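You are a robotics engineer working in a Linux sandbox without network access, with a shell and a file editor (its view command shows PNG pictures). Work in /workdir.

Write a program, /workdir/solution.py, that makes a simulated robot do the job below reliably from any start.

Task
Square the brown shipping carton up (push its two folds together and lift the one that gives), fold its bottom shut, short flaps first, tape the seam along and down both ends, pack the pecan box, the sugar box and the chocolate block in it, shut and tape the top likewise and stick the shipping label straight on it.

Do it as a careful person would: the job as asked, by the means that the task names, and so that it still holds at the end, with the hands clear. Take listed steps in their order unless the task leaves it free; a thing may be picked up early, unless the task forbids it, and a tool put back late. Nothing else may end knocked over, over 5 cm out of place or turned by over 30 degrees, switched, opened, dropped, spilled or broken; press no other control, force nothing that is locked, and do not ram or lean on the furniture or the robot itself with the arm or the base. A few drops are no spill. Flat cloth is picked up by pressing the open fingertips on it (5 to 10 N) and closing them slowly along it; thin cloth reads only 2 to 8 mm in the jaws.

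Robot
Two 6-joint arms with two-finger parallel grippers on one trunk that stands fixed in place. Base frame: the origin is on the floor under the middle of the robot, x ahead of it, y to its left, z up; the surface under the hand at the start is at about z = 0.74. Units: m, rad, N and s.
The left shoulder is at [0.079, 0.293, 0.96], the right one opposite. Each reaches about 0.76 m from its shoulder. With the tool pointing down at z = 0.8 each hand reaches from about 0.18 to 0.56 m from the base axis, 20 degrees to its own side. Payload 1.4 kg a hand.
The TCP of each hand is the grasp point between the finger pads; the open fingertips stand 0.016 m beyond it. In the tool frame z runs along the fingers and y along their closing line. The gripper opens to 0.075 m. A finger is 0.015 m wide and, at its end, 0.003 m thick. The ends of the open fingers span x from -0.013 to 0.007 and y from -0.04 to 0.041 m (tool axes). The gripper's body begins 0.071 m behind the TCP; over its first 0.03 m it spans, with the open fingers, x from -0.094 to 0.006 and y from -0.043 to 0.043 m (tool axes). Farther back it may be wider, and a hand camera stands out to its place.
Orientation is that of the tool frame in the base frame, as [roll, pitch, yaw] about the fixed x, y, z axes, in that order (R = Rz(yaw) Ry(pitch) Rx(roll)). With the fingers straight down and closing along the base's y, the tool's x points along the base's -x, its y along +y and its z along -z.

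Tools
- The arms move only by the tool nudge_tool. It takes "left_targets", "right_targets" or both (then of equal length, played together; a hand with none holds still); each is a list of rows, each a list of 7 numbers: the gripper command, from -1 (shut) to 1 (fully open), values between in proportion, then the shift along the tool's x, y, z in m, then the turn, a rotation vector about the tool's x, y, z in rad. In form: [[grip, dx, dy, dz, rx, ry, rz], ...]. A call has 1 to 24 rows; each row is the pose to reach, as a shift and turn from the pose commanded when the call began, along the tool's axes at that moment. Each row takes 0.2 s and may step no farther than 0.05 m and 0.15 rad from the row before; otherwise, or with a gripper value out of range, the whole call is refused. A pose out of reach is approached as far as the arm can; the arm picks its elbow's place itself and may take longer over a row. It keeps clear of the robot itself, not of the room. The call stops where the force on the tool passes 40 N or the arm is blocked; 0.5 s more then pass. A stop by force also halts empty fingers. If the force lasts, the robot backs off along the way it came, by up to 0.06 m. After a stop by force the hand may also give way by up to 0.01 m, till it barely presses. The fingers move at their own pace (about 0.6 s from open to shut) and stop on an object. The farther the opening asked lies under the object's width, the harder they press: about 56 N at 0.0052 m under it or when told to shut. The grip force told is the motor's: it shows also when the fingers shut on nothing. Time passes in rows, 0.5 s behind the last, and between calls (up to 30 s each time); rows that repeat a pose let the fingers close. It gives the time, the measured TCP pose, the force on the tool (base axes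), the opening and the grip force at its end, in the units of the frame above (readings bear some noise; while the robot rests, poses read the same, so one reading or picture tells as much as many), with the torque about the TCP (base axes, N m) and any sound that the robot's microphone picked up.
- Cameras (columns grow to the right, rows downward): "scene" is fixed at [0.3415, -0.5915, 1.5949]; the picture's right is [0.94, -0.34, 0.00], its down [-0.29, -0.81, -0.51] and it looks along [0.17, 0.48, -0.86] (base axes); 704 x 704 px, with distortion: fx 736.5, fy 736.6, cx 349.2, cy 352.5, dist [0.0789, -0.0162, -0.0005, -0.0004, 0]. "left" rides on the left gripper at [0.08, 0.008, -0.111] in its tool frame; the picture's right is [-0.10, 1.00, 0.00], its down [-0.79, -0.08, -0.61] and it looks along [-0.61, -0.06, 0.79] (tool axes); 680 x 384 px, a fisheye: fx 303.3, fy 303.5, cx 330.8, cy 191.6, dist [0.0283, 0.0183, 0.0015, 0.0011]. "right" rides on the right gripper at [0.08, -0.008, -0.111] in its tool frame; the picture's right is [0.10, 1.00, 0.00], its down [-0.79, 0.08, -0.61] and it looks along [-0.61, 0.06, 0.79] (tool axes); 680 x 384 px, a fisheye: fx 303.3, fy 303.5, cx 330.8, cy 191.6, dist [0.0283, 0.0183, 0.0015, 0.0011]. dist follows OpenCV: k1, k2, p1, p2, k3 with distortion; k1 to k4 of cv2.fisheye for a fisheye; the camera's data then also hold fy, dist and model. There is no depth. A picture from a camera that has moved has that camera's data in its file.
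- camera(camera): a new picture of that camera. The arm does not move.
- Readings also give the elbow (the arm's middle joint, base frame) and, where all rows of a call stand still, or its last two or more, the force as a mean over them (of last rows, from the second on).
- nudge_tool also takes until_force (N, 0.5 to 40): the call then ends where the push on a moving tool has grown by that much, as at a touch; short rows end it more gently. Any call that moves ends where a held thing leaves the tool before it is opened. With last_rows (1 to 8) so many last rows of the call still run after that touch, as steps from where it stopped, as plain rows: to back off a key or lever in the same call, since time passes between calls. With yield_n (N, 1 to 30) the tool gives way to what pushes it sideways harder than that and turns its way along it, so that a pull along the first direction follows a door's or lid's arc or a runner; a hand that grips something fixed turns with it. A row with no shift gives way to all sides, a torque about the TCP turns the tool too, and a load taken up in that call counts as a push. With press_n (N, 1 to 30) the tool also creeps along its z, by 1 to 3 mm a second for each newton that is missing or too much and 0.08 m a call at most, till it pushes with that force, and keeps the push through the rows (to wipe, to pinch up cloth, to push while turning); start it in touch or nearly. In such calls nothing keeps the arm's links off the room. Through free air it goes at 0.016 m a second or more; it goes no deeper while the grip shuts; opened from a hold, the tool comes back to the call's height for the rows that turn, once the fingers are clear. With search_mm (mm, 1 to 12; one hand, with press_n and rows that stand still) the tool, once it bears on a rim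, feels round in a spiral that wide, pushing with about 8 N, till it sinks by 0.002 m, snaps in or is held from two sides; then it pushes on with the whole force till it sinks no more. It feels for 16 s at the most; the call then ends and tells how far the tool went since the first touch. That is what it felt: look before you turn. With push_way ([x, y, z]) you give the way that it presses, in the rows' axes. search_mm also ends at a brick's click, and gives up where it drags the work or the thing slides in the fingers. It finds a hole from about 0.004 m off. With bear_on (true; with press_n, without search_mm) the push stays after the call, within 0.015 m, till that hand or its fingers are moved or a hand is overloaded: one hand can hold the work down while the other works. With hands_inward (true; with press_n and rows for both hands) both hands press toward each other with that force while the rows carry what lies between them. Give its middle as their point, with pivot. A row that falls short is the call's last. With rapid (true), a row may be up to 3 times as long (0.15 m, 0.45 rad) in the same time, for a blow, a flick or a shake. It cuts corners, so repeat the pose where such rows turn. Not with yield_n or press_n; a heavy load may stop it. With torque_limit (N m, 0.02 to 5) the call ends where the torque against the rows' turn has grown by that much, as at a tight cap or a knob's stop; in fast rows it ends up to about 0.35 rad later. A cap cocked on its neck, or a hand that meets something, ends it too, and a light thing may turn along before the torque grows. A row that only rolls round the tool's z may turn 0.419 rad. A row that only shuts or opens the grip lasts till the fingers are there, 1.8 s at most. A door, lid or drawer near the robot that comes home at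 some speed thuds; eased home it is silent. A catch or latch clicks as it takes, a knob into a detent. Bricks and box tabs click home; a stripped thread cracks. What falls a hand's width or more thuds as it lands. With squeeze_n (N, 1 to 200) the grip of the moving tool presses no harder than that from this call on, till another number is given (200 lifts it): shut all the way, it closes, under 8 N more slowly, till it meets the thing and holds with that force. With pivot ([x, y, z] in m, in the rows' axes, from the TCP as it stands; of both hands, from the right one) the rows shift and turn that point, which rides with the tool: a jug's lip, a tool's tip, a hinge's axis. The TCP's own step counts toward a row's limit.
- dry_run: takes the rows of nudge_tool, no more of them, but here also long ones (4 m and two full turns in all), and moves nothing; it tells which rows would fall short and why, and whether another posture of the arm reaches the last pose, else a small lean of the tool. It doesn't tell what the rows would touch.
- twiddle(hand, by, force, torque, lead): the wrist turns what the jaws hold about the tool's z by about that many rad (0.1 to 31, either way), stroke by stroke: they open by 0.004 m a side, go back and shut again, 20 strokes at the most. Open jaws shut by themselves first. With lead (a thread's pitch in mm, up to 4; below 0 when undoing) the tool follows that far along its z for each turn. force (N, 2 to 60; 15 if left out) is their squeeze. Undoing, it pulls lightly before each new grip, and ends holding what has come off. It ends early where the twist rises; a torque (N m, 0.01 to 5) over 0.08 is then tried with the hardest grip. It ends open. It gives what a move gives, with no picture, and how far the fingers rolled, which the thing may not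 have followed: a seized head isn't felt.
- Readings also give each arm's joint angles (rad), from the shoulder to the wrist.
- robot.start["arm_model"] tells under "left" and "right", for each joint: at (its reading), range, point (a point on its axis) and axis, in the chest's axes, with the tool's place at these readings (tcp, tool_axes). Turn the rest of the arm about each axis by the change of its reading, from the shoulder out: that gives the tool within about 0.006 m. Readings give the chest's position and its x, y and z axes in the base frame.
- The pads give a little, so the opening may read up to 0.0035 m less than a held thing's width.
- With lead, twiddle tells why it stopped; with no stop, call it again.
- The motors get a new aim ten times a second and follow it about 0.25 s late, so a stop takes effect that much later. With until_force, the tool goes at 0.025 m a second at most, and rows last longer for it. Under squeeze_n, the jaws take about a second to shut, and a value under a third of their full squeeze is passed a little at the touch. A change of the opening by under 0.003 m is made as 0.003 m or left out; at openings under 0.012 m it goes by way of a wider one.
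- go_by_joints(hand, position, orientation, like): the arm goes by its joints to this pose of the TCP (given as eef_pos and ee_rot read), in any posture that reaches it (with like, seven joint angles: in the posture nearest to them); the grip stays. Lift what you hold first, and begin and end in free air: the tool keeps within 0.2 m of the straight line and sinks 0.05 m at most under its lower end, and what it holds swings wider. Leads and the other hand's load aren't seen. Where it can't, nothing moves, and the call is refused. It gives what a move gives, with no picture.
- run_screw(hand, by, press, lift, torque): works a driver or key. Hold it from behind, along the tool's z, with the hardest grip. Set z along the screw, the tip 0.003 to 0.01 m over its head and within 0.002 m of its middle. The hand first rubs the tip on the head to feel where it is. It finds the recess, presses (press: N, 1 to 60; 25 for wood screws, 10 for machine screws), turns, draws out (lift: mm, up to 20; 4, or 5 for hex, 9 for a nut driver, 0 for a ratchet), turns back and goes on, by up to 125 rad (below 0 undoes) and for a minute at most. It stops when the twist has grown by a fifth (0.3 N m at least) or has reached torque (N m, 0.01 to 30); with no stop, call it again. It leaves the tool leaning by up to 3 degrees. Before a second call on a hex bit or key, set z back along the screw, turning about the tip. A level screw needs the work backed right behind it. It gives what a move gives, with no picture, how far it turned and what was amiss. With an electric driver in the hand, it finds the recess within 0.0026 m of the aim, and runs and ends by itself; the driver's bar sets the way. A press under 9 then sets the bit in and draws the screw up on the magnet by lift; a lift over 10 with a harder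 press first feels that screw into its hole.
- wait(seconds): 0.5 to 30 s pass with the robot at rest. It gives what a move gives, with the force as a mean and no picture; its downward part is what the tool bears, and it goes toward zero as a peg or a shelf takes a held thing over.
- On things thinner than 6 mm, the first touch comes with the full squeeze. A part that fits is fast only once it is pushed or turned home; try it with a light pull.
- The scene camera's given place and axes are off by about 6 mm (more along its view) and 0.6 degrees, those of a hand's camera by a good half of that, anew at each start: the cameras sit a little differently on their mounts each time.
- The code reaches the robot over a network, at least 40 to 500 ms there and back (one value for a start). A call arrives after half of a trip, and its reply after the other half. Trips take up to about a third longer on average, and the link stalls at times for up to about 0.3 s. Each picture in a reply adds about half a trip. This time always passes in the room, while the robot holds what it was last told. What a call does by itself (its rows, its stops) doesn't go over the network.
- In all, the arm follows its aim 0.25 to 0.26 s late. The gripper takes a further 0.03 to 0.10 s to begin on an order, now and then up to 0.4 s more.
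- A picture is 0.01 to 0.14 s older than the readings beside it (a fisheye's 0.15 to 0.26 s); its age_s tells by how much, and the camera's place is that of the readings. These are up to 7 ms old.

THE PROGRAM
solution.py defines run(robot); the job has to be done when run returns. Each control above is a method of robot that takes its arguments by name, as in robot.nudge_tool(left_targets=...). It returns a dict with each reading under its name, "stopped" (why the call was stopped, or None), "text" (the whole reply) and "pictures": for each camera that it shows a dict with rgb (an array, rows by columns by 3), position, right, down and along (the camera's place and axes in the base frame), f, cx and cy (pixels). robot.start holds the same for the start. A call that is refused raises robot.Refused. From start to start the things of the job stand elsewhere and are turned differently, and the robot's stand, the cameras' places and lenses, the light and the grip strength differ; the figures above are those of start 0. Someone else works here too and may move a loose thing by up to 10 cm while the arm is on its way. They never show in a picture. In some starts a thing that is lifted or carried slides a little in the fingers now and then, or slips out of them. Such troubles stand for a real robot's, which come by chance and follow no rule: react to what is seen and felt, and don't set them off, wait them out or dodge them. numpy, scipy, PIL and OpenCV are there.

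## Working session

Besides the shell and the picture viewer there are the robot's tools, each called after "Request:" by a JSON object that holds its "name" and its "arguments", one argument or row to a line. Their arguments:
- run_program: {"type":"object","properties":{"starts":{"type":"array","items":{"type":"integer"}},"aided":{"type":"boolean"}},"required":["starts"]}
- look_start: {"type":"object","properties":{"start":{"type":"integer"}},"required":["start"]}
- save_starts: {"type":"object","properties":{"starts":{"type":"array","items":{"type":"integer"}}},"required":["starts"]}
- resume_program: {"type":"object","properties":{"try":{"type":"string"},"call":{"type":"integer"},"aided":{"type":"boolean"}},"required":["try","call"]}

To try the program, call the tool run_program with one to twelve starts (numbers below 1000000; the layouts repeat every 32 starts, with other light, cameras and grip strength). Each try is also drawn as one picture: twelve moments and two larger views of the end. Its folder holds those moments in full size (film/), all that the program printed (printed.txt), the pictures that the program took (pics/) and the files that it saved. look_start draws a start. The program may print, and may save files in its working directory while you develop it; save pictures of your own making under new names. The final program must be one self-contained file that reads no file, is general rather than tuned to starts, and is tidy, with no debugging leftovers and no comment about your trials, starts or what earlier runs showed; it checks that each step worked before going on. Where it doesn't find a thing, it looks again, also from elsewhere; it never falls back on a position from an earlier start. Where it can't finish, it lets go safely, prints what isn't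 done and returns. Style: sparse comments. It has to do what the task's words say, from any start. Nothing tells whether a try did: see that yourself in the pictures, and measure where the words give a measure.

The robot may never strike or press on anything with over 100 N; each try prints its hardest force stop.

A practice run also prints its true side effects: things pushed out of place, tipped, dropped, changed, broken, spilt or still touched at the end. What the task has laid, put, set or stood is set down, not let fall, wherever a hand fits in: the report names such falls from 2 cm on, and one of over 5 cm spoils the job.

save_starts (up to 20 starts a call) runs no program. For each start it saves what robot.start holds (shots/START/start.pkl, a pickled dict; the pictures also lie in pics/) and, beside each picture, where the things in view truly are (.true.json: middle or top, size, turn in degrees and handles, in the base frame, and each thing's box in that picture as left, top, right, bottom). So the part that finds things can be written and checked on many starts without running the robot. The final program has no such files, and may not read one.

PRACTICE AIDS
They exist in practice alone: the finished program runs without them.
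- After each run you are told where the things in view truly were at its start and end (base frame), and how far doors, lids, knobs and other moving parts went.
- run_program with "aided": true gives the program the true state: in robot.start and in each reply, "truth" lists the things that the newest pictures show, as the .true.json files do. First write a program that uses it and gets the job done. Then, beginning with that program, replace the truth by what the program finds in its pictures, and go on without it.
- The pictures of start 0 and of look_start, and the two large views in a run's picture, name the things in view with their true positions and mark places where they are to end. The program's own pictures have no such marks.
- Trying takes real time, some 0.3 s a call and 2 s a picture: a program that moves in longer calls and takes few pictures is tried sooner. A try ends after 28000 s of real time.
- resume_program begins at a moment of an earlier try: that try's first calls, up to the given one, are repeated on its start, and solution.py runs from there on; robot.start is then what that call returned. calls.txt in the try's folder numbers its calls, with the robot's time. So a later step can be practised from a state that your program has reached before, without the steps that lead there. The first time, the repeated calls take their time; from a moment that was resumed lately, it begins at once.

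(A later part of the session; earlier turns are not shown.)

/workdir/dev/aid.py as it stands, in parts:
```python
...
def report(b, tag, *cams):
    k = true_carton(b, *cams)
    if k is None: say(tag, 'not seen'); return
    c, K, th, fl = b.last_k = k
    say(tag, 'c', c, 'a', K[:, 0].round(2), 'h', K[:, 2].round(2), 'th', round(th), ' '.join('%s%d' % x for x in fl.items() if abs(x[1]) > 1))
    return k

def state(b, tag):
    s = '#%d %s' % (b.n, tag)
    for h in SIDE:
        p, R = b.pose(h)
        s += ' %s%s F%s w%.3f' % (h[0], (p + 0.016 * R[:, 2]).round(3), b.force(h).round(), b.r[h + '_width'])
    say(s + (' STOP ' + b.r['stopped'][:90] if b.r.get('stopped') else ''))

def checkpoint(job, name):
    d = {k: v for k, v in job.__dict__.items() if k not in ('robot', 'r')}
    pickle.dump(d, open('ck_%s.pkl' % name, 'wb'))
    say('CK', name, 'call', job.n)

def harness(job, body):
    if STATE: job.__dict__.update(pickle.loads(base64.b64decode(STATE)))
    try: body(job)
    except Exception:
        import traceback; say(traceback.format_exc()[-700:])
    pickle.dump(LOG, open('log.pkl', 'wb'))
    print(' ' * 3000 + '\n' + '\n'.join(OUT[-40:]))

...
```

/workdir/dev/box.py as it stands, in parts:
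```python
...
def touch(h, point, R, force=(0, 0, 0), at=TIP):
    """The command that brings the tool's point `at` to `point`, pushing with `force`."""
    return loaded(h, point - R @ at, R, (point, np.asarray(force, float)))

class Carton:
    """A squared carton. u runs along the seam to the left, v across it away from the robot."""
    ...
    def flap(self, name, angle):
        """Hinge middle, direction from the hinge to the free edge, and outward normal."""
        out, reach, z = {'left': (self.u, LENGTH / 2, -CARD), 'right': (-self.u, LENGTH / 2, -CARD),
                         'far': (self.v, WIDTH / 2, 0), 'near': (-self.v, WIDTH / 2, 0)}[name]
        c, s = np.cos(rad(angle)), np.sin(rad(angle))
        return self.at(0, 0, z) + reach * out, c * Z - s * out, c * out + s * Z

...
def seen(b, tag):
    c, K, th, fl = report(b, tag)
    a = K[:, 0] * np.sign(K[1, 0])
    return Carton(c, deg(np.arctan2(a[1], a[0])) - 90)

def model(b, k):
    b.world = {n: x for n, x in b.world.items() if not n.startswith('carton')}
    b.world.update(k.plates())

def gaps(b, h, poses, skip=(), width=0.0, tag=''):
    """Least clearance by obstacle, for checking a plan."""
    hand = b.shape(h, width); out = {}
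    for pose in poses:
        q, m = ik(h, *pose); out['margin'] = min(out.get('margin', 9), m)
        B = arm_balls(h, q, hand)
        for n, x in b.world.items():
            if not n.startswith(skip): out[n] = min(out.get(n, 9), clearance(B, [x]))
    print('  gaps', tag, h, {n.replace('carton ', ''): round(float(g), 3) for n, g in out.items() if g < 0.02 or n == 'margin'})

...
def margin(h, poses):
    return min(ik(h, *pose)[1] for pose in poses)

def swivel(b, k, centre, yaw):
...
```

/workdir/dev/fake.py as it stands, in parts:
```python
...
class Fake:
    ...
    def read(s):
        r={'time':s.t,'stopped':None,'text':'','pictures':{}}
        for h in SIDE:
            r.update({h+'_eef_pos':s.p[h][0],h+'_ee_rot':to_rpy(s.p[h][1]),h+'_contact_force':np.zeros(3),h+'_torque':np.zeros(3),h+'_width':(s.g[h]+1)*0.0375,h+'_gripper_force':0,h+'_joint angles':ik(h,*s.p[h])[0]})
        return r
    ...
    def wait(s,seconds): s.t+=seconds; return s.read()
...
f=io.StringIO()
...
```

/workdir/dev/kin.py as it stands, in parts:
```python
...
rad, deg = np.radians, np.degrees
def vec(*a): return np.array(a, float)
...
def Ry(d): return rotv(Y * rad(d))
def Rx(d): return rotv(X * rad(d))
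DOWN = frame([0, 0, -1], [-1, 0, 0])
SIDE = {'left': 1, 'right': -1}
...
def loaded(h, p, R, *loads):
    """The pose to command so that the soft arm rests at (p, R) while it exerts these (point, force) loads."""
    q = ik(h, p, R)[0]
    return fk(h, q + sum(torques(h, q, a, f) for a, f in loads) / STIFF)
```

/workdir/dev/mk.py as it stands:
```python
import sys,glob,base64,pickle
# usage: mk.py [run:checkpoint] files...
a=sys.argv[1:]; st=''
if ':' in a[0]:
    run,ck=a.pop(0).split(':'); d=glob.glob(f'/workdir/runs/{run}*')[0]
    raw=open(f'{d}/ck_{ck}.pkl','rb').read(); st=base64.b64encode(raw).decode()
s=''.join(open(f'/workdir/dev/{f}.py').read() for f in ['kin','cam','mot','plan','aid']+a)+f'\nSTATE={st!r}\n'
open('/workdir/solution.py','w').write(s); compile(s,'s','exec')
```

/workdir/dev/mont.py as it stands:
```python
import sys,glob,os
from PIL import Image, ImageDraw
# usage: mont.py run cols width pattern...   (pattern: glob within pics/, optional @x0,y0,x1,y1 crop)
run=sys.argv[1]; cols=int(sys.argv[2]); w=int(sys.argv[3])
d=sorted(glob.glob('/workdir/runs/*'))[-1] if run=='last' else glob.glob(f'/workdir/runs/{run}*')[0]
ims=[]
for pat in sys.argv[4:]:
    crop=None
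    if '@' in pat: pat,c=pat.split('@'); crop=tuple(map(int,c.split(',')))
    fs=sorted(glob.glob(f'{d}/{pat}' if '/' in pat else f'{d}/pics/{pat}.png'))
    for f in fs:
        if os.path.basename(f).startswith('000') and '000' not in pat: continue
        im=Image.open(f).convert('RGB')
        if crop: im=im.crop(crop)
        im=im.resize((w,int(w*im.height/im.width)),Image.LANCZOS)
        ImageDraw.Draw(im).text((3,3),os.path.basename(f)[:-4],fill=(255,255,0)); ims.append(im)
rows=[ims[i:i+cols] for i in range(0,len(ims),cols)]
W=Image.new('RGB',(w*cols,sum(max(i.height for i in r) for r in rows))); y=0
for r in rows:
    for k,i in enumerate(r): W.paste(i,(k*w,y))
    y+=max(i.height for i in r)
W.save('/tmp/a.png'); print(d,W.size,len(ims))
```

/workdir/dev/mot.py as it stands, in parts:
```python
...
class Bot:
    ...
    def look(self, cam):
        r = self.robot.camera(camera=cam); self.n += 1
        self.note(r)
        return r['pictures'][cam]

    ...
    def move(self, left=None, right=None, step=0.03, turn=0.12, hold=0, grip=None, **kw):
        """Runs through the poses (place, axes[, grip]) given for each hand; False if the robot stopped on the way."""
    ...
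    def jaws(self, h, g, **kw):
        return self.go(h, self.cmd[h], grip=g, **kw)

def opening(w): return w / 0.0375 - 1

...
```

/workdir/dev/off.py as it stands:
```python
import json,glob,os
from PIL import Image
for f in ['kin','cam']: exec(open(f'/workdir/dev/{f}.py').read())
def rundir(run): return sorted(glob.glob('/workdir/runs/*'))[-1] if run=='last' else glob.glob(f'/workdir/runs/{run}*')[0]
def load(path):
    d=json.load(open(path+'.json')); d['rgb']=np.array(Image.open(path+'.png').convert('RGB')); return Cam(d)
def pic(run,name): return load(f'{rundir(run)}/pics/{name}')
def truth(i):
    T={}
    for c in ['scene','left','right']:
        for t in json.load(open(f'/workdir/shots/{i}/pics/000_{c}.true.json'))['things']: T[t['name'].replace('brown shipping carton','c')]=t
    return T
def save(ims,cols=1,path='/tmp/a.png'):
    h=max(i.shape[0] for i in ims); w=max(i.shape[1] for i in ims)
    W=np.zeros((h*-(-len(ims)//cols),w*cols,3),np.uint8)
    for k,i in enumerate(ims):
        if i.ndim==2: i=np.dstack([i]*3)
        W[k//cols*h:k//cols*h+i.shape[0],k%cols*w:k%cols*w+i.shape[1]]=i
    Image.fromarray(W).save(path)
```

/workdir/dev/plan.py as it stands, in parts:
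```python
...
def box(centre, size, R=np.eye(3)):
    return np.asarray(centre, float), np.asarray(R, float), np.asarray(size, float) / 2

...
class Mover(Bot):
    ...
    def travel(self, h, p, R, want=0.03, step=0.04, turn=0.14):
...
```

```bash
cd /workdir; cat > /tmp/s5.py <<'E'
exec(''.join(open(f'/workdir/dev/{f}.py').read() for f in ['kin','cam','mot','plan','box']))
def fork(k,h,phi,pitch,gap,lean,roll,off=0,v=0.042):
    s=SIDE[h]; hinge,d,n=k.flap(h,phi)
    Q=k.R@Ry(-pitch); z=Q@vec(0,-s*np.sin(rad(lean)),-np.cos(rad(lean))); y=Q@X*roll*s
    R=np.column_stack([np.cross(y,z),y,z])
    return touch(h,hinge+0.05*d+(0.004+off)*n+v*k.v,R,at=vec(0,-roll*s*gap/2,0.016))
for cz in (0.876,0.80):
 for cx,cy in ((0.39,-0.02),(0.43,-0.02),(0.47,-0.02)):
  print(cz,cx,cy)
  for yaw in (5,12,20):
    k=Carton([cx,cy,cz],yaw); row=''
    for h in SIDE:
      for roll in (1,-1):
        row+='  %s%+d '%(h[0],roll)+' '.join('%5.2f'%margin(h,[fork(k,h,*w,lean,roll,o) for w,o in (((0,15,0.075),0.03),((45,15,0.075),0),((90,15,0.075),0),((90,45,0.075),0),((90,45,0.02),0))]) for lean in (20,30,40,50))
    print('  ',yaw,row)
E
python3 /tmp/s5.py
```

```text
0.876 0.39 -0.02
   5   l+1  0.51  0.62  0.72  0.67  l-1  0.00  0.04  0.06  0.06  r+1  0.41  0.44  0.46  0.44  r-1  0.27  0.32  0.37  0.41
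   12   l+1  0.55  0.69  0.73  0.62  l-1 -0.13 -0.09 -0.07 -0.08  r+1  0.32  0.32  0.29  0.22  r-1  0.34  0.33  0.29  0.21
   20   l+1  0.58  0.74  0.72  0.59  l-1 -0.29 -0.25 -0.23 -0.24  r+1  0.19  0.14  0.05 -0.11  r-1  0.17  0.11 -0.01 -0.22
0.876 0.43 -0.02
   5   l+1  0.43  0.55  0.66  0.76  l-1  0.04  0.07  0.09  0.09  r+1  0.31  0.35  0.36  0.35  r-1  0.30  0.35  0.38  0.35
   12   l+1  0.48  0.64  0.78  0.76  l-1 -0.09 -0.06 -0.04 -0.06  r+1  0.18  0.18  0.14  0.05  r-1  0.20  0.18  0.12  0.01
   20   l+1  0.52  0.72  0.84  0.71  l-1 -0.24 -0.21 -0.20 -0.21  r+1 -0.15 -0.16 -0.21 -0.31  r-1 -0.15 -0.15 -0.20 -0.28
0.876 0.47 -0.02
   5   l+1  0.19  0.46  0.57  0.68  l-1  0.07  0.10  0.11  0.11  r+1  0.06  0.18  0.20  0.18  r-1  0.20  0.23  0.22  0.17
   12   l+1  0.34  0.57  0.72  0.82  l-1 -0.06 -0.03 -0.02 -0.04  r+1 -0.15 -0.15 -0.15 -0.17  r-1 -0.15 -0.15 -0.15 -0.16
   20   l+1  0.42  0.67  0.85  0.85  l-1 -0.21 -0.18 -0.17 -0.19  r+1 -0.15 -0.15 -0.19 -0.28  r-1 -0.15 -0.15 -0.18 -0.26
0.8 0.39 -0.02
   5   l+1  0.80  0.71  0.62  0.55  l-1  0.00  0.04  0.06  0.06  r+1  0.71  0.64  0.56  0.47  r-1  0.27  0.32  0.37  0.41
   12   l+1  0.85  0.71  0.59  0.50  l-1 -0.13 -0.09 -0.07 -0.08  r+1  0.59  0.51  0.42  0.30  r-1  0.39  0.45  0.50  0.48
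   20   l+1  0.88  0.73  0.58  0.47  l-1 -0.29 -0.25 -0.23 -0.24  r+1  0.45  0.37  0.26  0.12  r-1  0.49  0.42  0.32  0.15
0.8 0.43 -0.02
   5   l+1  0.74  0.85  0.76  0.71  l-1  0.04  0.07  0.09  0.09  r+1  0.62  0.62  0.54  0.46  r-1  0.30  0.35  0.39  0.43
   12   l+1  0.78  0.84  0.72  0.65  l-1 -0.09 -0.06 -0.04 -0.06  r+1  0.53  0.49  0.40  0.29  r-1  0.41  0.47  0.43  0.32
   20   l+1  0.82  0.85  0.71  0.60  l-1 -0.24 -0.21 -0.20 -0.21  r+1  0.39  0.32  0.20 -0.00  r-1  0.32  0.22 -0.08 -0.15
0.8 0.47 -0.02
   5   l+1  0.62  0.76  0.84  0.75  l-1  0.07  0.10  0.11  0.11  r+1  0.51  0.54  0.53  0.45  r-1  0.32  0.36  0.41  0.44
   12   l+1  0.68  0.87  0.87  0.80  l-1 -0.06 -0.03 -0.02 -0.04  r+1  0.37  0.35  0.30  0.17  r-1  0.35  0.29  0.14 -0.15
   20   l+1  0.74  0.96  0.85  0.75  l-1 -0.21 -0.18 -0.17 -0.19  r+1 -0.15 -0.15 -0.15 -0.16  r-1 -0.15 -0.15 -0.15 -0.15
```

```bash
cd /workdir; cat >> dev/box.py <<'E'

def leaning(k, h, pitch, lean):
    """Tool axes with the jaws closing across the seam and the hand leaning out over its own end."""
    s, Q = SIDE[h], k.R @ Ry(-pitch)
    z, y = Q @ vec(0, -s * np.sin(rad(lean)), -np.cos(rad(lean))), s * Q @ X
    return np.column_stack([np.cross(y, z), y, z])

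def fork(k, h, angle, force=0, off=0, pitch=15, gap=0.075, pull=0, out=0):
    hinge, d, n = k.flap(h, angle)
    s = SIDE[h]
    point = hinge + 0.048 * d + (0.002 + off) * n + 0.045 * k.v + s * out * k.u
    finger = vec(np.interp(angle, [0, 45, 90], [-0.02, -0.01, 0.005]), -s * gap / 2, 0.016)
    R = leaning(k, h, pitch, 36)
    edge = k.flap('far', 0)[0] + 0.07 * Z + s * 0.09 * k.u
    return (*loaded(h, point - R @ finger, R, (point, -force * n), (edge, -pull * s * R[:, 1])), opening(gap))
E
sed -i 's/    return min(ik(h, \*pose)\[1\] for pose in poses)/    return min(ik(h, *pose[:2])[1] for pose in poses)/; s/q, m = ik(h, \*pose); out/q, m = ik(h, *pose[:2]); out/' dev/box.py
cat > dev/e13.py <<'E'
def body(b):
    k=seen(b,'start'); model(b,k)
    swivel(b,k,(0.41,-0.04),10)
    k=seen(b,'turned'); model(b,k); checkpoint(b,'turned')
    def both(*ways,**kw): return b.move(**{h:[fork(k,h,**w) for w in ways] for h in SIDE},**kw)
    D=dict
    for h in SIDE:
        gaps(b,h,[fork(k,h,a) for a in (0,45,95)]+[fork(k,h,95,pitch=45,gap=0.025)],('carton flap left','carton flap right','carton flap far'),0.075)
        b.jaws(h,1); b.travel(h,*fork(k,h,0,off=0.035)[:2])
    both(D(angle=0),D(angle=20,force=2),D(angle=45,force=4),D(angle=70,force=4),D(angle=95,force=4),step=0.015); state(b,'95'); report(b,'95')
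    both(D(angle=95,force=4,pitch=30,gap=0.065,pull=1),D(angle=95,force=4,pitch=40,gap=0.055,pull=4),step=0.008); state(b,'p40'); report(b,'p40')
    both(D(angle=95,force=4,pitch=45,gap=0.035,pull=4),step=0.004); state(b,'g35'); report(b,'g35')
    both(D(angle=95,force=4,pitch=48,gap=0.02,pull=4),step=0.004); state(b,'g20'); report(b,'g20')
    b.look('left'); b.look('right')
    checkpoint(b,'far')
def run(robot): harness(Mover(robot),body)
E
python3 dev/mk.py 025:turned box e13; python3 dev/fake.py 0.41 -0.04 0.876 100 -1
```

```text
CK turned call 85
  gaps  left {'margin': 0.799, 'wall left': 0.008, 'flap near': 0.0}
  gaps  right {'margin': 0.342, 'wall right': 0.008, 'flap near': 0.0}
CK far call 95
```

Request:
{"name": "resume_program", "arguments": {
  "try": "025_start27",
  "call": 78,
  "aided": true
}}

```text
start 27: the program ran to its end; ended at 137 s after 23 calls; force stops 0; side effects: kit carton back bottom is still touched; kit carton right bottom is still touched; kit carton left bottom is still touched; picture: runs/027_start27/film.png
truly, at the start (base frame, m): brown shipping carton middle [0.425, 0.1, 0.742], turned -90.0 degrees; pecan box middle [0.436, 0.316, 0.762], turned 87.0 degrees; brown shipping carton inside top [0.375, 0.1, 0.823], turned -90.0 degrees; sugar box middle [0.275, -0.273, 0.762], turned 75.0 degrees; chocolate block middle [0.29, 0.36, 0.753], turned -92.0 degrees; shipping label middle [0.518, 0.31, 0.815], turned -90.0 degrees; brown shipping carton back bottom flap middle [0.329, -0.06, 0.751], turned to 0.0 degrees (shut 90.0, open 0.0); brown shipping carton right bottom flap middle [0.333, -0.09, 0.745], turned to -0.0 degrees (shut 90.0, open 0.0); brown shipping carton left bottom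 flap middle [0.333, 0.13, 0.748], turned to 0.0 degrees (shut 90.0, open 0.0); brown shipping carton back wall middle [0.425, -0.06, 0.751], turned to 178.0 degrees (shut 90.0, open 0.0); brown shipping carton front bottom flap middle [0.329, 0.1, 0.742], turned to 0.0 degrees (shut 90.0, open 0.0); brown shipping carton left wall middle [0.425, 0.13, 0.748], turned to 2.0 degrees (shut 90.0, open 0.0); label feeder middle [0.544, 0.31, 0.777], turned -90.0 degrees; brown shipping carton right wall middle [0.425, -0.09, 0.745], turned to 2.0 degrees (shut 90.0, open 0.0); brown shipping carton left top flap middle [0.517, 0.13, 0.748], turned to 0.0 degrees (shut 90.0, open 0.0); brown shipping carton back top flap middle [0.521, -0.06, 0.751], turned to 0.0 degrees (shut 90.0, open 0.0)
truly, at the end (base frame, m): brown shipping carton middle [0.348, 0.032, 0.871], turned -61.0 degrees; pecan box middle [0.436, 0.316, 0.762], turned 87.0 degrees; brown shipping carton inside top [0.411, 0.067, 0.934], turned -61.0 degrees; sugar box middle [0.275, -0.273, 0.762], turned 75.0 degrees; chocolate block middle [0.29, 0.36, 0.753], turned -92.0 degrees; shipping label middle [0.518, 0.31, 0.815], turned -90.0 degrees; brown shipping carton right bottom flap middle [0.451, -0.123, 0.966], turned to -12.4 degrees (shut 90.0, open 0.0); brown shipping carton left bottom flap middle [0.34, 0.062, 0.96], turned to 32.3 degrees (shut 90.0, open 0.0); brown shipping carton back bottom flap middle [0.462, -0.065, 0.977], turned to 14.9 degrees (shut 90.0, open 0.0); brown shipping carton left wall middle [0.365, 0.088, 0.878], turned to 28.4 degrees (shut 90.0, open 0.0); brown shipping carton front bottom flap middle [0.317, 0.015, 0.957], turned to -29.7 degrees (shut 90.0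, open 0.0); brown shipping carton right wall middle [0.47, -0.107, 0.878], turned to 28.5 degrees (shut 90.0, open 0.0); brown shipping carton back wall middle [0.486, -0.052, 0.885], turned to 151.4 degrees (shut 90.0, open 0.0); brown shipping carton left top flap middle [0.379, 0.096, 0.787], turned to 0.1 degrees (shut 90.0, open 0.0); brown shipping carton right top flap middle [0.48, -0.106, 0.786], turned to -11.5 degrees (shut 90.0, open 0.0); brown shipping carton back top flap middle [0.502, -0.043, 0.79], turned to -1.2 degrees (shut 90.0, open 0.0)
truly, parts that move: brown shipping carton back bottom flap turns from 90 (shut) to 0 (open) degrees: 0 at the start, -1.5 to 14.9 on the way, 14.9 at the end; brown shipping carton right bottom flap turns from 90 (shut) to 0 (open) degrees: -0 at the start, -12.4 to 5.1 on the way, -12.4 at the end; brown shipping carton left bottom flap turns from 90 (shut) to 0 (open) degrees: 0 at the start, 0 to 34.5 on the way, 32.3 at the end; brown shipping carton back wall turns from 90 (shut) to 0 (open) degrees: 178 at the start, 98.5 to 178 on the way, 151.4 at the end; brown shipping carton front bottom flap turns from 90 (shut) to 0 (open) degrees: 0 at the start, -30.1 to 0 on the way, -29.7 at the end; brown shipping carton left wall turns from 90 (shut) to 0 (open) degrees: 2 at the start, 2 to 81.5 on the way, 28.4 at the end; brown shipping carton right wall turns from 90 (shut) to 0 (open) degrees: 2 at the start, 2 to 81.5 on the way, 28.5 at the end; brown shipping carton left top flap turns from 90 (shut) to 0 (open) degrees: 0 at the start, 0 to 0.1 on the way, 0.1 at the end
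                                                                                                                                                                                                                                                                                                                                                                                                                                                                                                                                                                                                                                                                                                                                                                                                                                                                                                                                                                                                                                                                                                                                                                                                                                                                                                                                                                                                                                                                                                                                                                      
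start c [ 0.425 -0.014  0.876] a [-0.38  0.93  0.  ] h [-0. -0. -1.] th 82 fb-2
turned c [ 0.411 -0.039  0.876] a [-0.19  0.98  0.  ] h [-0. -0. -1.] th 82 
CK turned call 87
#92 95 l[0.474 0.066 0.96 ] F[-6. 11. 14.] w0.075 r[ 0.533 -0.111  0.948] F[ 4. -7.  9.] w0.075
95 c [ 0.415 -0.019  0.876] a [-0.53  0.85  0.  ] h [-0. -0. -1.] th 48 bb-2 bt4 fb-13 lb21 rb5
#94 p40 l[0.459 0.052 0.947] F[-4. 13. 13.] w0.055 r[ 0.532 -0.141  0.973] F[  8. -14.  11.] w0.055
p40 c [ 0.414 -0.018  0.878] a [-0.5   0.86 -0.  ] h [ 0.11  0.06 -0.99] th 33 bb3 fb-30 lb34
#96 g35 l[0.457 0.049 0.949] F[-6. 16. 16.] w0.034 r[ 0.526 -0.151  0.979] F[  5. -21.  17.] w0.038
g35 c [ 0.415 -0.015  0.878] a [-0.49  0.87 -0.  ] h [ 0.13  0.07 -0.99] th 31 bb11 fb-30 lb33 rb-8 rt-4
#98 g20 l[0.456 0.05  0.951] F[-9. 18. 16.] w0.019 r[ 0.525 -0.156  0.983] F[  6. -21.  20.] w0.028
g20 c [ 0.417 -0.009  0.878] a [-0.49  0.87  0.  ] h [ 0.15  0.09 -0.98] th 28 bb15 fb-30 lb32 rb-12 rt-12
CK far call 101
```

```bash
cd /workdir; ls runs/027_start27/film runs/027_start27/pics; python3 dev/mont.py 027 3 460 'film/0[7-9]*' 'film/1*'; python3 - <<'E'
exec(open('/workdir/dev/off.py').read())
L=pickle.load(open('/workdir/runs/027_start27/log.pkl','rb'))
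for c,r in L[-7:]:
    print(round(r['time']),*[(h[0],c[h][0].round(3),np.array(r[h+'_eef_pos']).round(3),np.array(r[h+'_contact_force']).round()) for h in SIDE])
E
```

```text
runs/027_start27/film:
00_107s.png
01_107s.png
02_107s.png
03_113s.png
04_116s.png
05_122s.png
06_130s.png
07_130s.png
08_132s.png
09_134s.png
10_136s.png
11_137s.png

runs/027_start27/pics:
099_scene.json
099_scene.png
100_scene.json
100_scene.png
109_scene.json
109_scene.png
117_scene.json
117_scene.png
119_scene.json
119_scene.png
121_scene.json
121_scene.png
123_scene.json
123_scene.png
124_left.json
124_left.png
125_right.json
125_right.png
/workdir/runs/027_start27 (1380, 574) 5
122 ('l', array([0.457, 0.146, 0.987]), array([0.458, 0.147, 0.991]), array([ 0., -1.,  1.])) ('r', array([ 0.483, -0.047,  1.041]), array([ 0.484, -0.046,  1.037]), array([ 1., -1.,  1.]))
122 ('l', array([0.457, 0.146, 0.987]), array([0.458, 0.147, 0.991]), array([-0., -0.,  0.])) ('r', array([ 0.483, -0.047,  1.041]), array([ 0.484, -0.046,  1.037]), array([-0.,  0., -1.]))
127 ('l', array([0.457, 0.146, 0.987]), array([0.458, 0.147, 0.991]), array([-0.,  0.,  0.])) ('r', array([ 0.523, -0.193,  0.987]), array([ 0.523, -0.193,  0.99 ]), array([ 3., -1.,  1.]))
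130 ('l', array([0.47 , 0.049, 0.933]), array([0.468, 0.074, 0.973]), array([-6., 11., 14.])) ('r', array([ 0.497, -0.097,  0.934]), array([ 0.53 , -0.12 ,  0.961]), array([ 4., -7.,  9.]))
132 ('l', array([0.432, 0.04 , 0.917]), array([0.449, 0.059, 0.958]), array([-4., 13., 13.])) ('r', array([ 0.46 , -0.102,  0.918]), array([ 0.522, -0.15 ,  0.982]), array([  8., -14.,  11.]))
134 ('l', array([0.422, 0.039, 0.909]), array([0.446, 0.056, 0.958]), array([-6., 16., 16.])) ('r', array([ 0.449, -0.105,  0.909]), array([ 0.515, -0.159,  0.987]), array([  5., -21.,  17.]))
136 ('l', array([0.416, 0.039, 0.903]), array([0.444, 0.056, 0.959]), array([-9., 18., 16.])) ('r', array([ 0.442, -0.106,  0.902]), array([ 0.514, -0.164,  0.991]), array([  6., -21.,  20.]))
```

View /tmp/a.png

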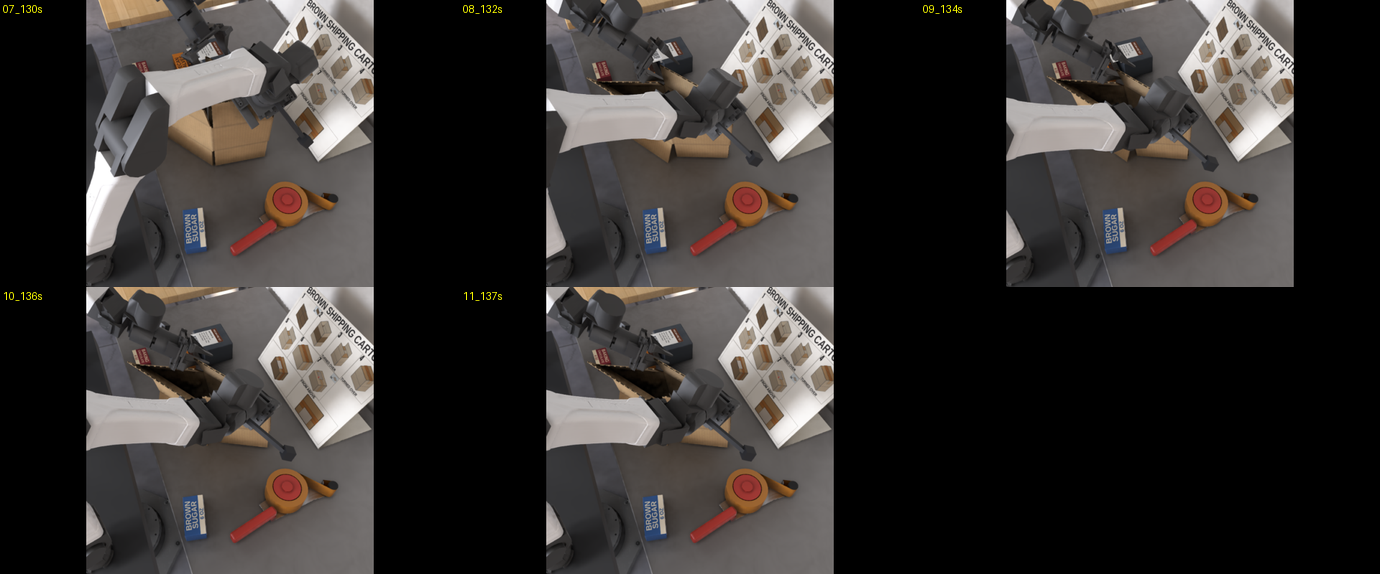

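```bash
cd /workdir; cat > dev/e13.py <<'E'
def body(b):
    k=seen(b,'start'); model(b,k)
    def both(*ways,**kw): return b.move(**{h:[fork(k,h,**w) for w in ways] for h in SIDE},**kw)
    D=dict
    for h in SIDE:
        b.jaws(h,1); b.travel(h,*fork(k,h,0,off=0.035)[:2])
    for w in (D(angle=0,off=0.015),D(angle=0),D(angle=10,force=2),D(angle=20,force=3),D(angle=35,force=4),D(angle=50,force=4)):
        both(w,step=0.015); state(b,w['angle']); r=report(b,'  ')
        if w['angle'] in (0,20): b.look('left'); b.look('right')
        if r[2]<70: break
def run(robot): harness(Mover(robot),body)
E
python3 dev/mk.py 027:turned box e13; python3 dev/fake.py
```

```text
(no output)
```

Request:
{"name": "resume_program", "arguments": {
  "try": "027_start27",
  "call": 87,
  "aided": true
}}

```text
start 27: the program ran to its end; ended at 135 s after 21 calls; force stops 0; side effects: kit carton left bottom is still touched; kit carton back bottom is still touched; kit carton right bottom is still touched; picture: runs/028_start27/film.png
truly, at the start (base frame, m): brown shipping carton middle [0.425, 0.1, 0.742], turned -90.0 degrees; pecan box middle [0.436, 0.316, 0.762], turned 87.0 degrees; brown shipping carton inside top [0.375, 0.1, 0.823], turned -90.0 degrees; sugar box middle [0.275, -0.273, 0.762], turned 75.0 degrees; chocolate block middle [0.29, 0.36, 0.753], turned -92.0 degrees; shipping label middle [0.518, 0.31, 0.815], turned -90.0 degrees; brown shipping carton back bottom flap middle [0.329, -0.06, 0.751], turned to 0.0 degrees (shut 90.0, open 0.0); brown shipping carton right bottom flap middle [0.333, -0.09, 0.745], turned to -0.0 degrees (shut 90.0, open 0.0); brown shipping carton left bottom flap middle [0.333, 0.13, 0.748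], turned to 0.0 degrees (shut 90.0, open 0.0); brown shipping carton back wall middle [0.425, -0.06, 0.751], turned to 178.0 degrees (shut 90.0, open 0.0); brown shipping carton front bottom flap middle [0.329, 0.1, 0.742], turned to 0.0 degrees (shut 90.0, open 0.0); brown shipping carton left wall middle [0.425, 0.13, 0.748], turned to 2.0 degrees (shut 90.0, open 0.0); label feeder middle [0.544, 0.31, 0.777], turned -90.0 degrees; brown shipping carton right wall middle [0.425, -0.09, 0.745], turned to 2.0 degrees (shut 90.0, open 0.0); brown shipping carton left top flap middle [0.517, 0.13, 0.748], turned to 0.0 degrees (shut 90.0, open 0.0); brown shipping carton back top flap middle [0.521, -0.06, 0.751], turned to 0.0 degrees (shut 90.0, open 0.0)
truly, at the end (base frame, m): brown shipping carton middle [0.322, -0.039, 0.876], turned -59.0 degrees; pecan box middle [0.436, 0.316, 0.762], turned 87.0 degrees; sugar box middle [0.275, -0.273, 0.762], turned 75.0 degrees; chocolate block middle [0.29, 0.36, 0.753], turned -92.0 degrees; shipping label middle [0.518, 0.31, 0.815], turned -90.0 degrees; brown shipping carton right bottom flap middle [0.46, -0.127, 0.969], turned to 4.4 degrees (shut 90.0, open 0.0); brown shipping carton right wall middle [0.461, -0.13, 0.876], turned to 61.7 degrees (shut 90.0, open 0.0); brown shipping carton back bottom flap middle [0.485, -0.029, 0.973], turned to 0.1 degrees (shut 90.0, open 0.0); brown shipping carton left bottom flap middle [0.347, 0.054, 0.968], turned to 10.6 degrees (shut 90.0, open 0.0); brown shipping carton back wall middle [0.485, -0.029, 0.876], turned to 118.3 degrees (shut 90.0, open 0.0); brown shipping carton left wall middle [0.347, 0.062, 0.876], turned to 61.7 degrees (shut 90.0, open 0.0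); brown shipping carton front bottom flap middle [0.32, -0.04, 0.973], turned to -3.0 degrees (shut 90.0, open 0.0); brown shipping carton right top flap middle [0.46, -0.13, 0.784], turned to -0.0 degrees (shut 90.0, open 0.0); brown shipping carton back top flap middle [0.485, -0.029, 0.78], turned to -0.1 degrees (shut 90.0, open 0.0); brown shipping carton left top flap middle [0.347, 0.062, 0.784], turned to -0.0 degrees (shut 90.0, open 0.0); red tape gun middle [0.489, -0.316, 0.769], turned 10.0 degrees
truly, parts that move: brown shipping carton back bottom flap turns from 90 (shut) to 0 (open) degrees: 0 at the start, 0 to 1.1 on the way, 0.1 at the end; brown shipping carton right bottom flap turns from 90 (shut) to 0 (open) degrees: -0 at the start, -0 to 4.5 on the way, 4.4 at the end; brown shipping carton left bottom flap turns from 90 (shut) to 0 (open) degrees: 0 at the start, 0 to 10.6 on the way, 10.6 at the end; brown shipping carton back wall turns from 90 (shut) to 0 (open) degrees: 178 at the start, 98.5 to 178 on the way, 118.3 at the end; brown shipping carton front bottom flap turns from 90 (shut) to 0 (open) degrees: 0 at the start, -3 to 0 on the way, -3 at the end; brown shipping carton left wall turns from 90 (shut) to 0 (open) degrees: 2 at the start, 2 to 81.5 on the way, 61.7 at the end; brown shipping carton right wall turns from 90 (shut) to 0 (open) degrees: 2 at the start, 2 to 81.5 on the way, 61.7 at the end; brown shipping carton left top flap turns from 90 (shut) to 0 (open) degrees: 0 at the start, 0 to 0 on the way, -0 at the end
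                                                                                                                                                                                                                                                                                                                                                                                                                                                                                                                                                                                                                                                                                                                                                                                                                                                                                                                                                                                                                                                                                                                                                                                                                                                                                                                                                                                                                                                                                                                                                                                                                        
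start c [ 0.411 -0.039  0.876] a [-0.19  0.98  0.  ] h [-0. -0. -1.] th 82 
#93 0 l[0.463 0.118 0.974] F[-1.  0. -2.] w0.075 r[ 0.52  -0.164  0.97 ] F[ 2. -0.  0.] w0.074
   c [ 0.411 -0.039  0.876] a [-0.19  0.98  0.  ] h [-0. -0. -1.] th 82 
#97 0 l[0.467 0.104 0.975] F[-1.  1. -0.] w0.075 r[ 0.517 -0.149  0.971] F[-2. -0. -2.] w0.074
   c [ 0.411 -0.039  0.876] a [-0.19  0.98  0.  ] h [-0. -0. -1.] th 82 
#101 10 l[0.467 0.091 0.976] F[2. 0. 1.] w0.075 r[ 0.514 -0.136  0.972] F[ 1. -2.  2.] w0.075
   c [ 0.413 -0.036  0.876] a [-0.22  0.98  0.  ] h [-0. -0. -1.] th 82 lb4
#103 20 l[0.464 0.084 0.97 ] F[0. 2. 1.] w0.075 r[ 0.51  -0.128  0.97 ] F[ 0. -2. -1.] w0.075
   c [ 0.407 -0.037  0.876] a [-0.44  0.9   0.  ] h [-0. -0. -1.] th 71 lb6 rb4
#107 35 l[0.464 0.074 0.966] F[-3.  3.  0.] w0.075 r[ 0.513 -0.12   0.965] F[-1. -4.  1.] w0.075
   c [ 0.404 -0.034  0.876] a [-0.52  0.86  0.  ] h [-0. -0. -1.] th 62 fb-3 lb11 rb4
```

```bash
cd /workdir; ls runs/028_start27/pics; python3 dev/mont.py 028 2 680 '*left' '*right'
```

```text
110_scene.json
110_scene.png
111_scene.json
111_scene.png
118_scene.json
118_scene.png
119_left.json
119_left.png
120_right.json
120_right.png
122_scene.json
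122_scene.png
123_left.json
123_left.png
124_right.json
124_right.png
126_scene.json
126_scene.png
128_scene.json
128_scene.png
129_left.json
129_left.png
130_right.json
130_right.png
132_scene.json
132_scene.png
/workdir/runs/028_start27 (1360, 1152) 6
```

View /tmp/a.png

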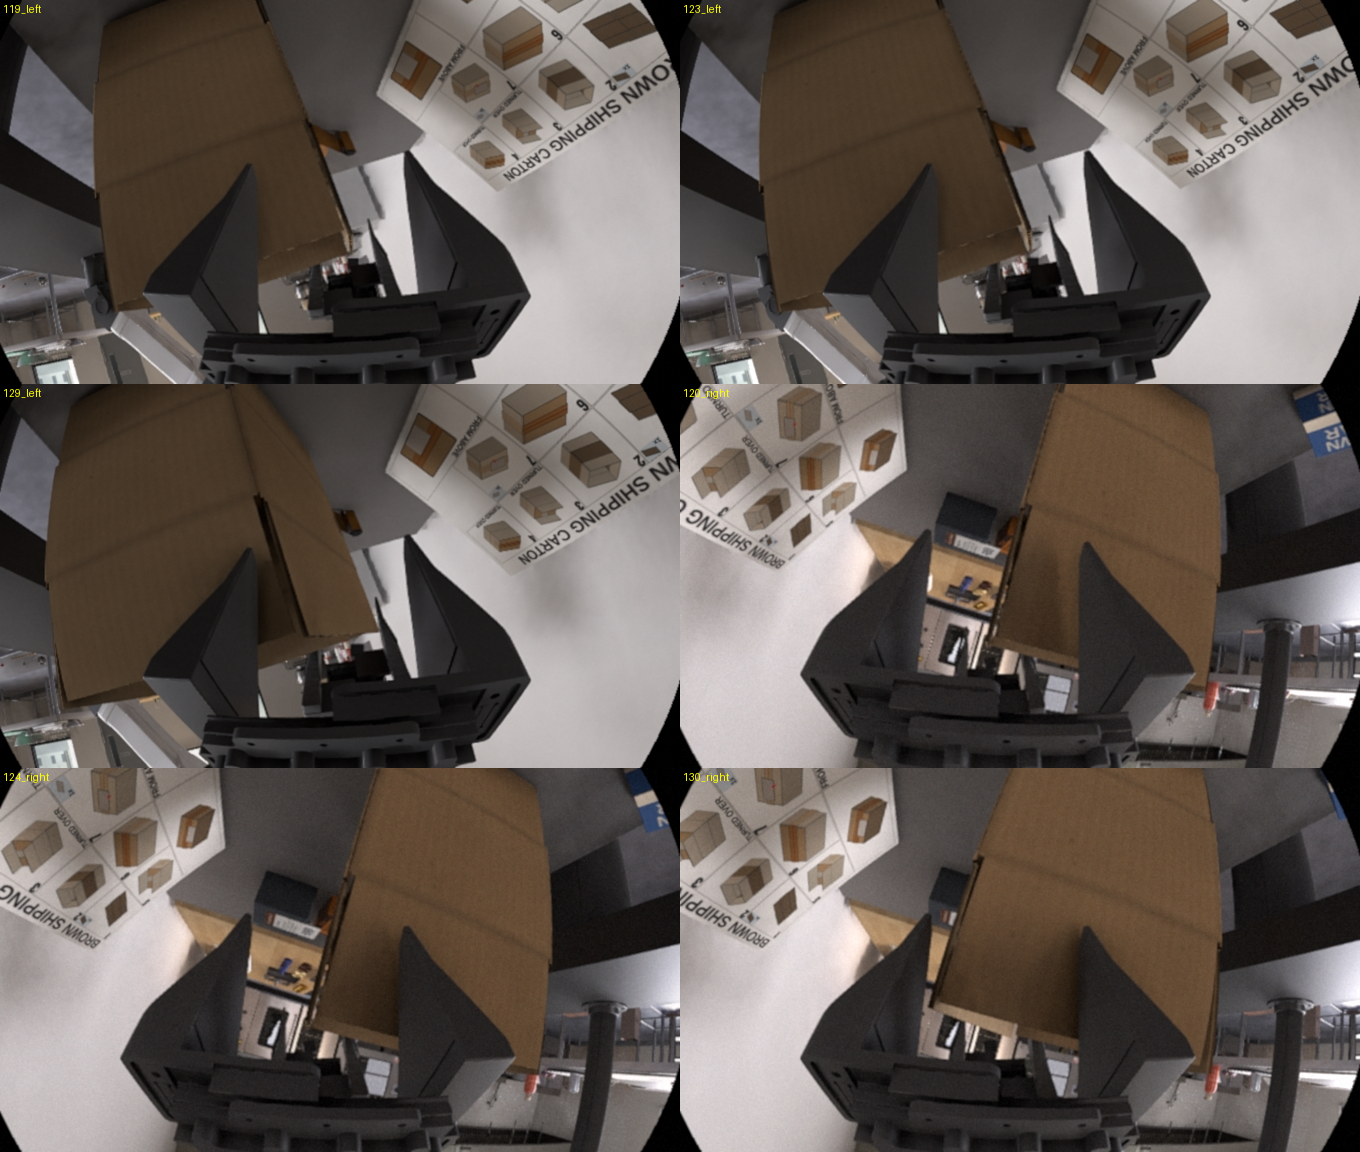

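```bash
cd /workdir; cat >> dev/box.py <<'E'

def two_tips(k, h, angle, force=0, off=0):
    hinge, d, n = k.flap(h, angle)
    R = leaning(k, h, 4, np.interp(angle, [25, 90], [60, 40]))
    return touch(h, hinge + 0.052 * d + (0.002 + off) * n, R, -force * n, vec(np.interp(angle, [10, 50], [-0.013, 0.007]), 0, 0.016))
E
python3 - <<'E'
s=open('/workdir/dev/box.py').read()
s=s.replace("finger = vec(np.interp(angle, [0, 45, 90], [-0.02, -0.01, 0.005]), -s * gap / 2, 0.016)","finger = vec(np.interp(angle, [45, 70], [-0.005, 0.005]), -s * gap / 2, 0.016)")
open('/workdir/dev/box.py','w').write(s)
E
cat > dev/e13.py <<'E'
def body(b):
    k=seen(b,'start'); model(b,k)
    def both(f,*ways,**kw): return b.move(**{h:[f(k,h,**w) for w in ways] for h in SIDE},**kw)
    D=dict
    for h in SIDE:
        gaps(b,h,[two_tips(k,h,a) for a in (0,45,100)],('carton flap left','carton flap right'),0.075)
        b.jaws(h,1); b.travel(h,*two_tips(k,h,0,off=0.035))
    for w in (D(angle=10,force=2),D(angle=25,force=4),D(angle=50,force=4),D(angle=75,force=4),D(angle=105,force=4)):
        both(two_tips,w,step=0.015); state(b,w['angle']); r=report(b,'  ')
        if r[2]<70: return
    both(two_tips,D(angle=80),D(angle=50,off=0.01),D(angle=30,off=0.03),D(angle=0,off=0.04))
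    k=seen(b,'pre'); k.angles.update(left=50,right=50); model(b,k); checkpoint(b,'pre')
    both(fork,D(angle=30,out=0.075),step=0.03)
    both(fork,D(angle=45,off=0.01),D(angle=70,force=3),D(angle=95,force=4),step=0.015); state(b,'95'); report(b,'95')
    both(fork,D(angle=95,force=4,pitch=30,gap=0.065,pull=1),D(angle=95,force=4,pitch=40,gap=0.055,pull=4),step=0.008); state(b,'p40'); report(b,'p40')
    both(fork,D(angle=95,force=4,pitch=45,gap=0.035,pull=4),step=0.004); state(b,'g35'); report(b,'g35')
    both(fork,D(angle=95,force=4,pitch=48,gap=0.02,pull=4),step=0.004); state(b,'g20'); report(b,'g20')
    b.look('left'); b.look('right')
    checkpoint(b,'far')
def run(robot): harness(Mover(robot),body)
E
python3 dev/mk.py 027:turned box e13; python3 dev/fake.py
```

```text
  gaps  left {'margin': 0.691, 'flap near': 0.01}
  gaps  right {'margin': 0.056, 'flap near': 0.01}
Traceback (most recent call last):
  File "/workdir/solution.py", line 387, in harness
    try: body(job)
         ~~~~^^^^^
  File "/workdir/solution.py", line 508, in body
    b.jaws(h,1); b.travel(h,*two_tips(k,h,0,off=0.035))
                 ~~~~~~~~^^^^^^^^^^^^^^^^^^^^^^^^^^^^^^
  File "/workdir/solution.py", line 324, in travel
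    if margin < 0: raise RuntimeError('the %s hand cannot reach %s' % (h, p.round(2)))
                   ^^^^^^^^^^^^^^^^^^^^^^^^^^^^^^^^^^^^^^^^^^^^^^^^^^^^^^^^^^^^^^^^^^^
RuntimeError: the right hand cannot reach [ 0.44 -0.2   0.98]
```

```bash
cd /workdir; sed -i 's/R = leaning(k, h, 4, np.interp(angle, \[25, 90\], \[60, 40\]))/R = leaning(k, h, np.interp(angle, [25, 90], [18, 8]), np.interp(angle, [25, 90], [58, 40]))/' dev/box.py; python3 dev/mk.py 027:turned box e13; python3 dev/fake.py
```

```text
  gaps  left {'margin': 0.812, 'flap near': 0.004}
  gaps  right {'margin': 0.167, 'flap near': 0.004}
Traceback (most recent call last):
  File "/workdir/solution.py", line 387, in harness
    try: body(job)
         ~~~~^^^^^
  File "/workdir/solution.py", line 508, in body
    b.jaws(h,1); b.travel(h,*two_tips(k,h,0,off=0.035))
                 ~~~~~~~~^^^^^^^^^^^^^^^^^^^^^^^^^^^^^^
  File "/workdir/solution.py", line 324, in travel
    if margin < 0: raise RuntimeError('the %s hand cannot reach %s' % (h, p.round(2)))
                   ^^^^^^^^^^^^^^^^^^^^^^^^^^^^^^^^^^^^^^^^^^^^^^^^^^^^^^^^^^^^^^^^^^^
RuntimeError: the right hand cannot reach [ 0.44 -0.2   0.98]
```

```bash
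cd /workdir; sed -i 's/np.interp(angle, \[25, 90\], \[18, 8\]), np.interp(angle, \[25, 90\], \[58, 40\]))/np.interp(angle, [25, 90], [18, 8]), np.interp(angle, [25, 90], [50, 40]))/' dev/box.py; sed -i 's/off=0.035/off=0.025/; s/D(angle=0,off=0.04)/D(angle=10,off=0.035)/' dev/e13.py; python3 dev/mk.py 027:turned box e13; python3 dev/fake.py
```

```text
  gaps  left {'margin': 0.912, 'flap near': 0.004}
  gaps  right {'margin': 0.304, 'flap near': 0.004}
CK pre call 97
CK far call 104
```

Request:
{"name": "resume_program", "arguments": {
  "try": "027_start27",
  "call": 87,
  "aided": true
}}

```text
start 27: the program ran to its end; ended at 131 s after 9 calls; force stops 0; side effects: kit carton left bottom is still touched; kit carton right bottom is still touched; kit carton front bottom is still touched; picture: runs/029_start27/film.png
truly, at the start (base frame, m): brown shipping carton middle [0.425, 0.1, 0.742], turned -90.0 degrees; pecan box middle [0.436, 0.316, 0.762], turned 87.0 degrees; brown shipping carton inside top [0.375, 0.1, 0.823], turned -90.0 degrees; sugar box middle [0.275, -0.273, 0.762], turned 75.0 degrees; chocolate block middle [0.29, 0.36, 0.753], turned -92.0 degrees; shipping label middle [0.518, 0.31, 0.815], turned -90.0 degrees; brown shipping carton back bottom flap middle [0.329, -0.06, 0.751], turned to 0.0 degrees (shut 90.0, open 0.0); brown shipping carton right bottom flap middle [0.333, -0.09, 0.745], turned to -0.0 degrees (shut 90.0, open 0.0); brown shipping carton left bottom flap middle [0.333, 0.13, 0.748], turned to 0.0 degrees (shut 90.0, open 0.0); brown shipping carton back wall middle [0.425, -0.06, 0.751], turned to 178.0 degrees (shut 90.0, open 0.0); brown shipping carton front bottom flap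 middle [0.329, 0.1, 0.742], turned to 0.0 degrees (shut 90.0, open 0.0); brown shipping carton left wall middle [0.425, 0.13, 0.748], turned to 2.0 degrees (shut 90.0, open 0.0); label feeder middle [0.544, 0.31, 0.777], turned -90.0 degrees; brown shipping carton right wall middle [0.425, -0.09, 0.745], turned to 2.0 degrees (shut 90.0, open 0.0); brown shipping carton left top flap middle [0.517, 0.13, 0.748], turned to 0.0 degrees (shut 90.0, open 0.0); brown shipping carton back top flap middle [0.521, -0.06, 0.751], turned to 0.0 degrees (shut 90.0, open 0.0)
truly, at the end (base frame, m): brown shipping carton middle [0.303, -0.068, 0.876], turned -38.0 degrees; pecan box middle [0.436, 0.316, 0.762], turned 87.0 degrees; brown shipping carton inside top [0.353, -0.004, 0.926], turned -38.0 degrees; sugar box middle [0.275, -0.273, 0.762], turned 75.0 degrees; chocolate block middle [0.29, 0.36, 0.753], turned -92.0 degrees; shipping label middle [0.518, 0.31, 0.815], turned -90.0 degrees; brown shipping carton right bottom flap middle [0.468, -0.114, 0.969], turned to 2.1 degrees (shut 90.0, open 0.0); brown shipping carton left bottom flap middle [0.295, 0.021, 0.969], turned to 3.7 degrees (shut 90.0, open 0.0); brown shipping carton right wall middle [0.469, -0.116, 0.876], turned to 52.9 degrees (shut 90.0, open 0.0); brown shipping carton back bottom flap middle [0.46, -0.024, 0.973], turned to -0.1 degrees (shut 90.0, open 0.0); brown shipping carton left wall middle [0.294, 0.023, 0.876], turned to 52.9 degrees (shut 90.0, open 0.0); brown shipping carton front bottom flap middle [0.302, -0.069, 0.973], turned to -1.0 degrees (shut 90.0, open 0.0); brown shipping carton back wall middle [0.46, -0.024, 0.876], turned to 127.1 degrees (shut 90.0, open 0.0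); brown shipping carton right top flap middle [0.468, -0.116, 0.784], turned to -0.0 degrees (shut 90.0, open 0.0); brown shipping carton back top flap middle [0.46, -0.024, 0.78], turned to -0.0 degrees (shut 90.0, open 0.0); brown shipping carton front top flap middle [0.303, -0.068, 0.78], turned to 0.9 degrees (shut 90.0, open 0.0)
truly, parts that move: brown shipping carton back bottom flap turns from 90 (shut) to 0 (open) degrees: 0 at the start, -0.1 to 1.1 on the way, -0.1 at the end; brown shipping carton right bottom flap turns from 90 (shut) to 0 (open) degrees: -0 at the start, -0 to 3.5 on the way, 2.1 at the end; brown shipping carton left bottom flap turns from 90 (shut) to 0 (open) degrees: 0 at the start, 0 to 4.6 on the way, 3.7 at the end; brown shipping carton back wall turns from 90 (shut) to 0 (open) degrees: 178 at the start, 98.5 to 178 on the way, 127.1 at the end; brown shipping carton front bottom flap turns from 90 (shut) to 0 (open) degrees: 0 at the start, -1.4 to 0 on the way, -1 at the end; brown shipping carton left wall turns from 90 (shut) to 0 (open) degrees: 2 at the start, 2 to 81.5 on the way, 52.9 at the end; brown shipping carton right wall turns from 90 (shut) to 0 (open) degrees: 2 at the start, 2 to 81.5 on the way, 52.9 at the end; brown shipping carton left top flap turns from 90 (shut) to 0 (open) degrees: 0 at the start, 0 to 0 on the way, -0 at the end
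                                                                                                                                                                                                                                                                                                                                                                                                                                                                                                                                                                                                                                                                                                                                                                                                                                                                                                                                                                                                                                                                                                                                                                                                                                                                                                                                                                                                                                                                                                                                                                                                                                                                                                                                                                                                                                                                                                                                                                                                                                                                                                                                                          
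start c [ 0.411 -0.039  0.876] a [-0.19  0.98  0.  ] h [-0. -0. -1.] th 82 
#93 10 l[0.388 0.071 0.966] F[1. 1. 1.] w0.075 r[ 0.436 -0.147  0.969] F[ 1. -2.  0.] w0.074
   c [ 0.401 -0.042  0.876] a [-0.39  0.92  0.  ] h [-0. -0. -1.] th 77 lb5 rb4
#95 25 l[0.385 0.05  0.967] F[-1.  2. -1.] w0.075 r[ 0.426 -0.125  0.967] F[-0. -1.  0.] w0.074
   c [ 0.381 -0.046  0.876] a [-0.79  0.62  0.  ] h [-0. -0. -1.] th 53 lb4 rb2
```

```bash
cd /workdir; cat >> dev/box.py <<'E'

def poke(k, h, angle, force=0, off=0, v=-0.02):
    s = SIDE[h]; hinge, d, n = k.flap(h, angle)
    R = k.R @ Ry(-15) @ Rx(-s * np.interp(angle, [30, 100], [35, 22])) @ DOWN
    return touch(h, hinge + 0.055 * d + (0.004 + off) * n + v * k.v, R, -force * n)

def tuck(k, h, angle, force=0, off=0):
    hinge, d, n = k.flap(h, angle)
    return touch(h, hinge + 0.043 * d + (0.002 + off) * n + 0.01 * k.v, leaning(k, h, 8, np.interp(angle, [50, 135], [38, 25])), -force * n, vec(0.007, 0, 0.016))
E
cat > dev/e13.py <<'E'
def body(b):
    k=seen(b,'start'); model(b,k)
    def both(f,*ways,**kw): return b.move(**{h:[f(k,h,**w) for w in ways] for h in SIDE},**kw)
    D=dict
    for h in SIDE:
        gaps(b,h,[poke(k,h,a) for a in (0,45,95)],('carton flap left','carton flap right'),0.0)
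        gaps(b,h,[tuck(k,h,a) for a in (50,95,135)],('carton flap left','carton flap right'),0.0)
        b.jaws(h,-1); b.travel(h,*poke(k,h,0,off=0.03))
    for w in (D(angle=5,force=1),D(angle=10,force=2),D(angle=20,force=3),D(angle=35,force=4),D(angle=65,force=4),D(angle=95,force=4)):
        both(poke,w,step=0.015); state(b,w['angle']); r=report(b,'  ')
        if w['angle']==10: b.wait(5); r=report(b,'  wait')
        if r[2]<70: return
    both(poke,D(angle=70),D(angle=45,off=0.01),D(angle=20,off=0.04))
    k=seen(b,'pre'); k.angles.update(left=50,right=50); model(b,k); checkpoint(b,'pre')
    for h in SIDE: b.travel(h,*tuck(k,h,45,off=0.035))
    both(tuck,D(angle=50),D(angle=90,force=4),D(angle=115,force=5),D(angle=138,force=6),step=0.015); state(b,'135'); report(b,'135')
    b.wait(10)
    both(tuck,D(angle=110),D(angle=80),D(angle=50,off=0.03),step=0.015); k=seen(b,'tucked'); k.angles.update(left=70,right=70); model(b,k); checkpoint(b,'tucked')
def run(robot): harness(Mover(robot),body)
E
python3 dev/mk.py 027:turned box e13; python3 dev/fake.py
```

```text
  gaps  left {'margin': 0.855, 'flap near': 0.011}
  gaps  left {'margin': 0.839, 'wall left': 0.014}
  gaps  right {'margin': 0.401, 'flap near': 0.011}
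  gaps  right {'margin': 0.439, 'wall right': 0.014}
CK pre call 99
CK tucked call 104
```

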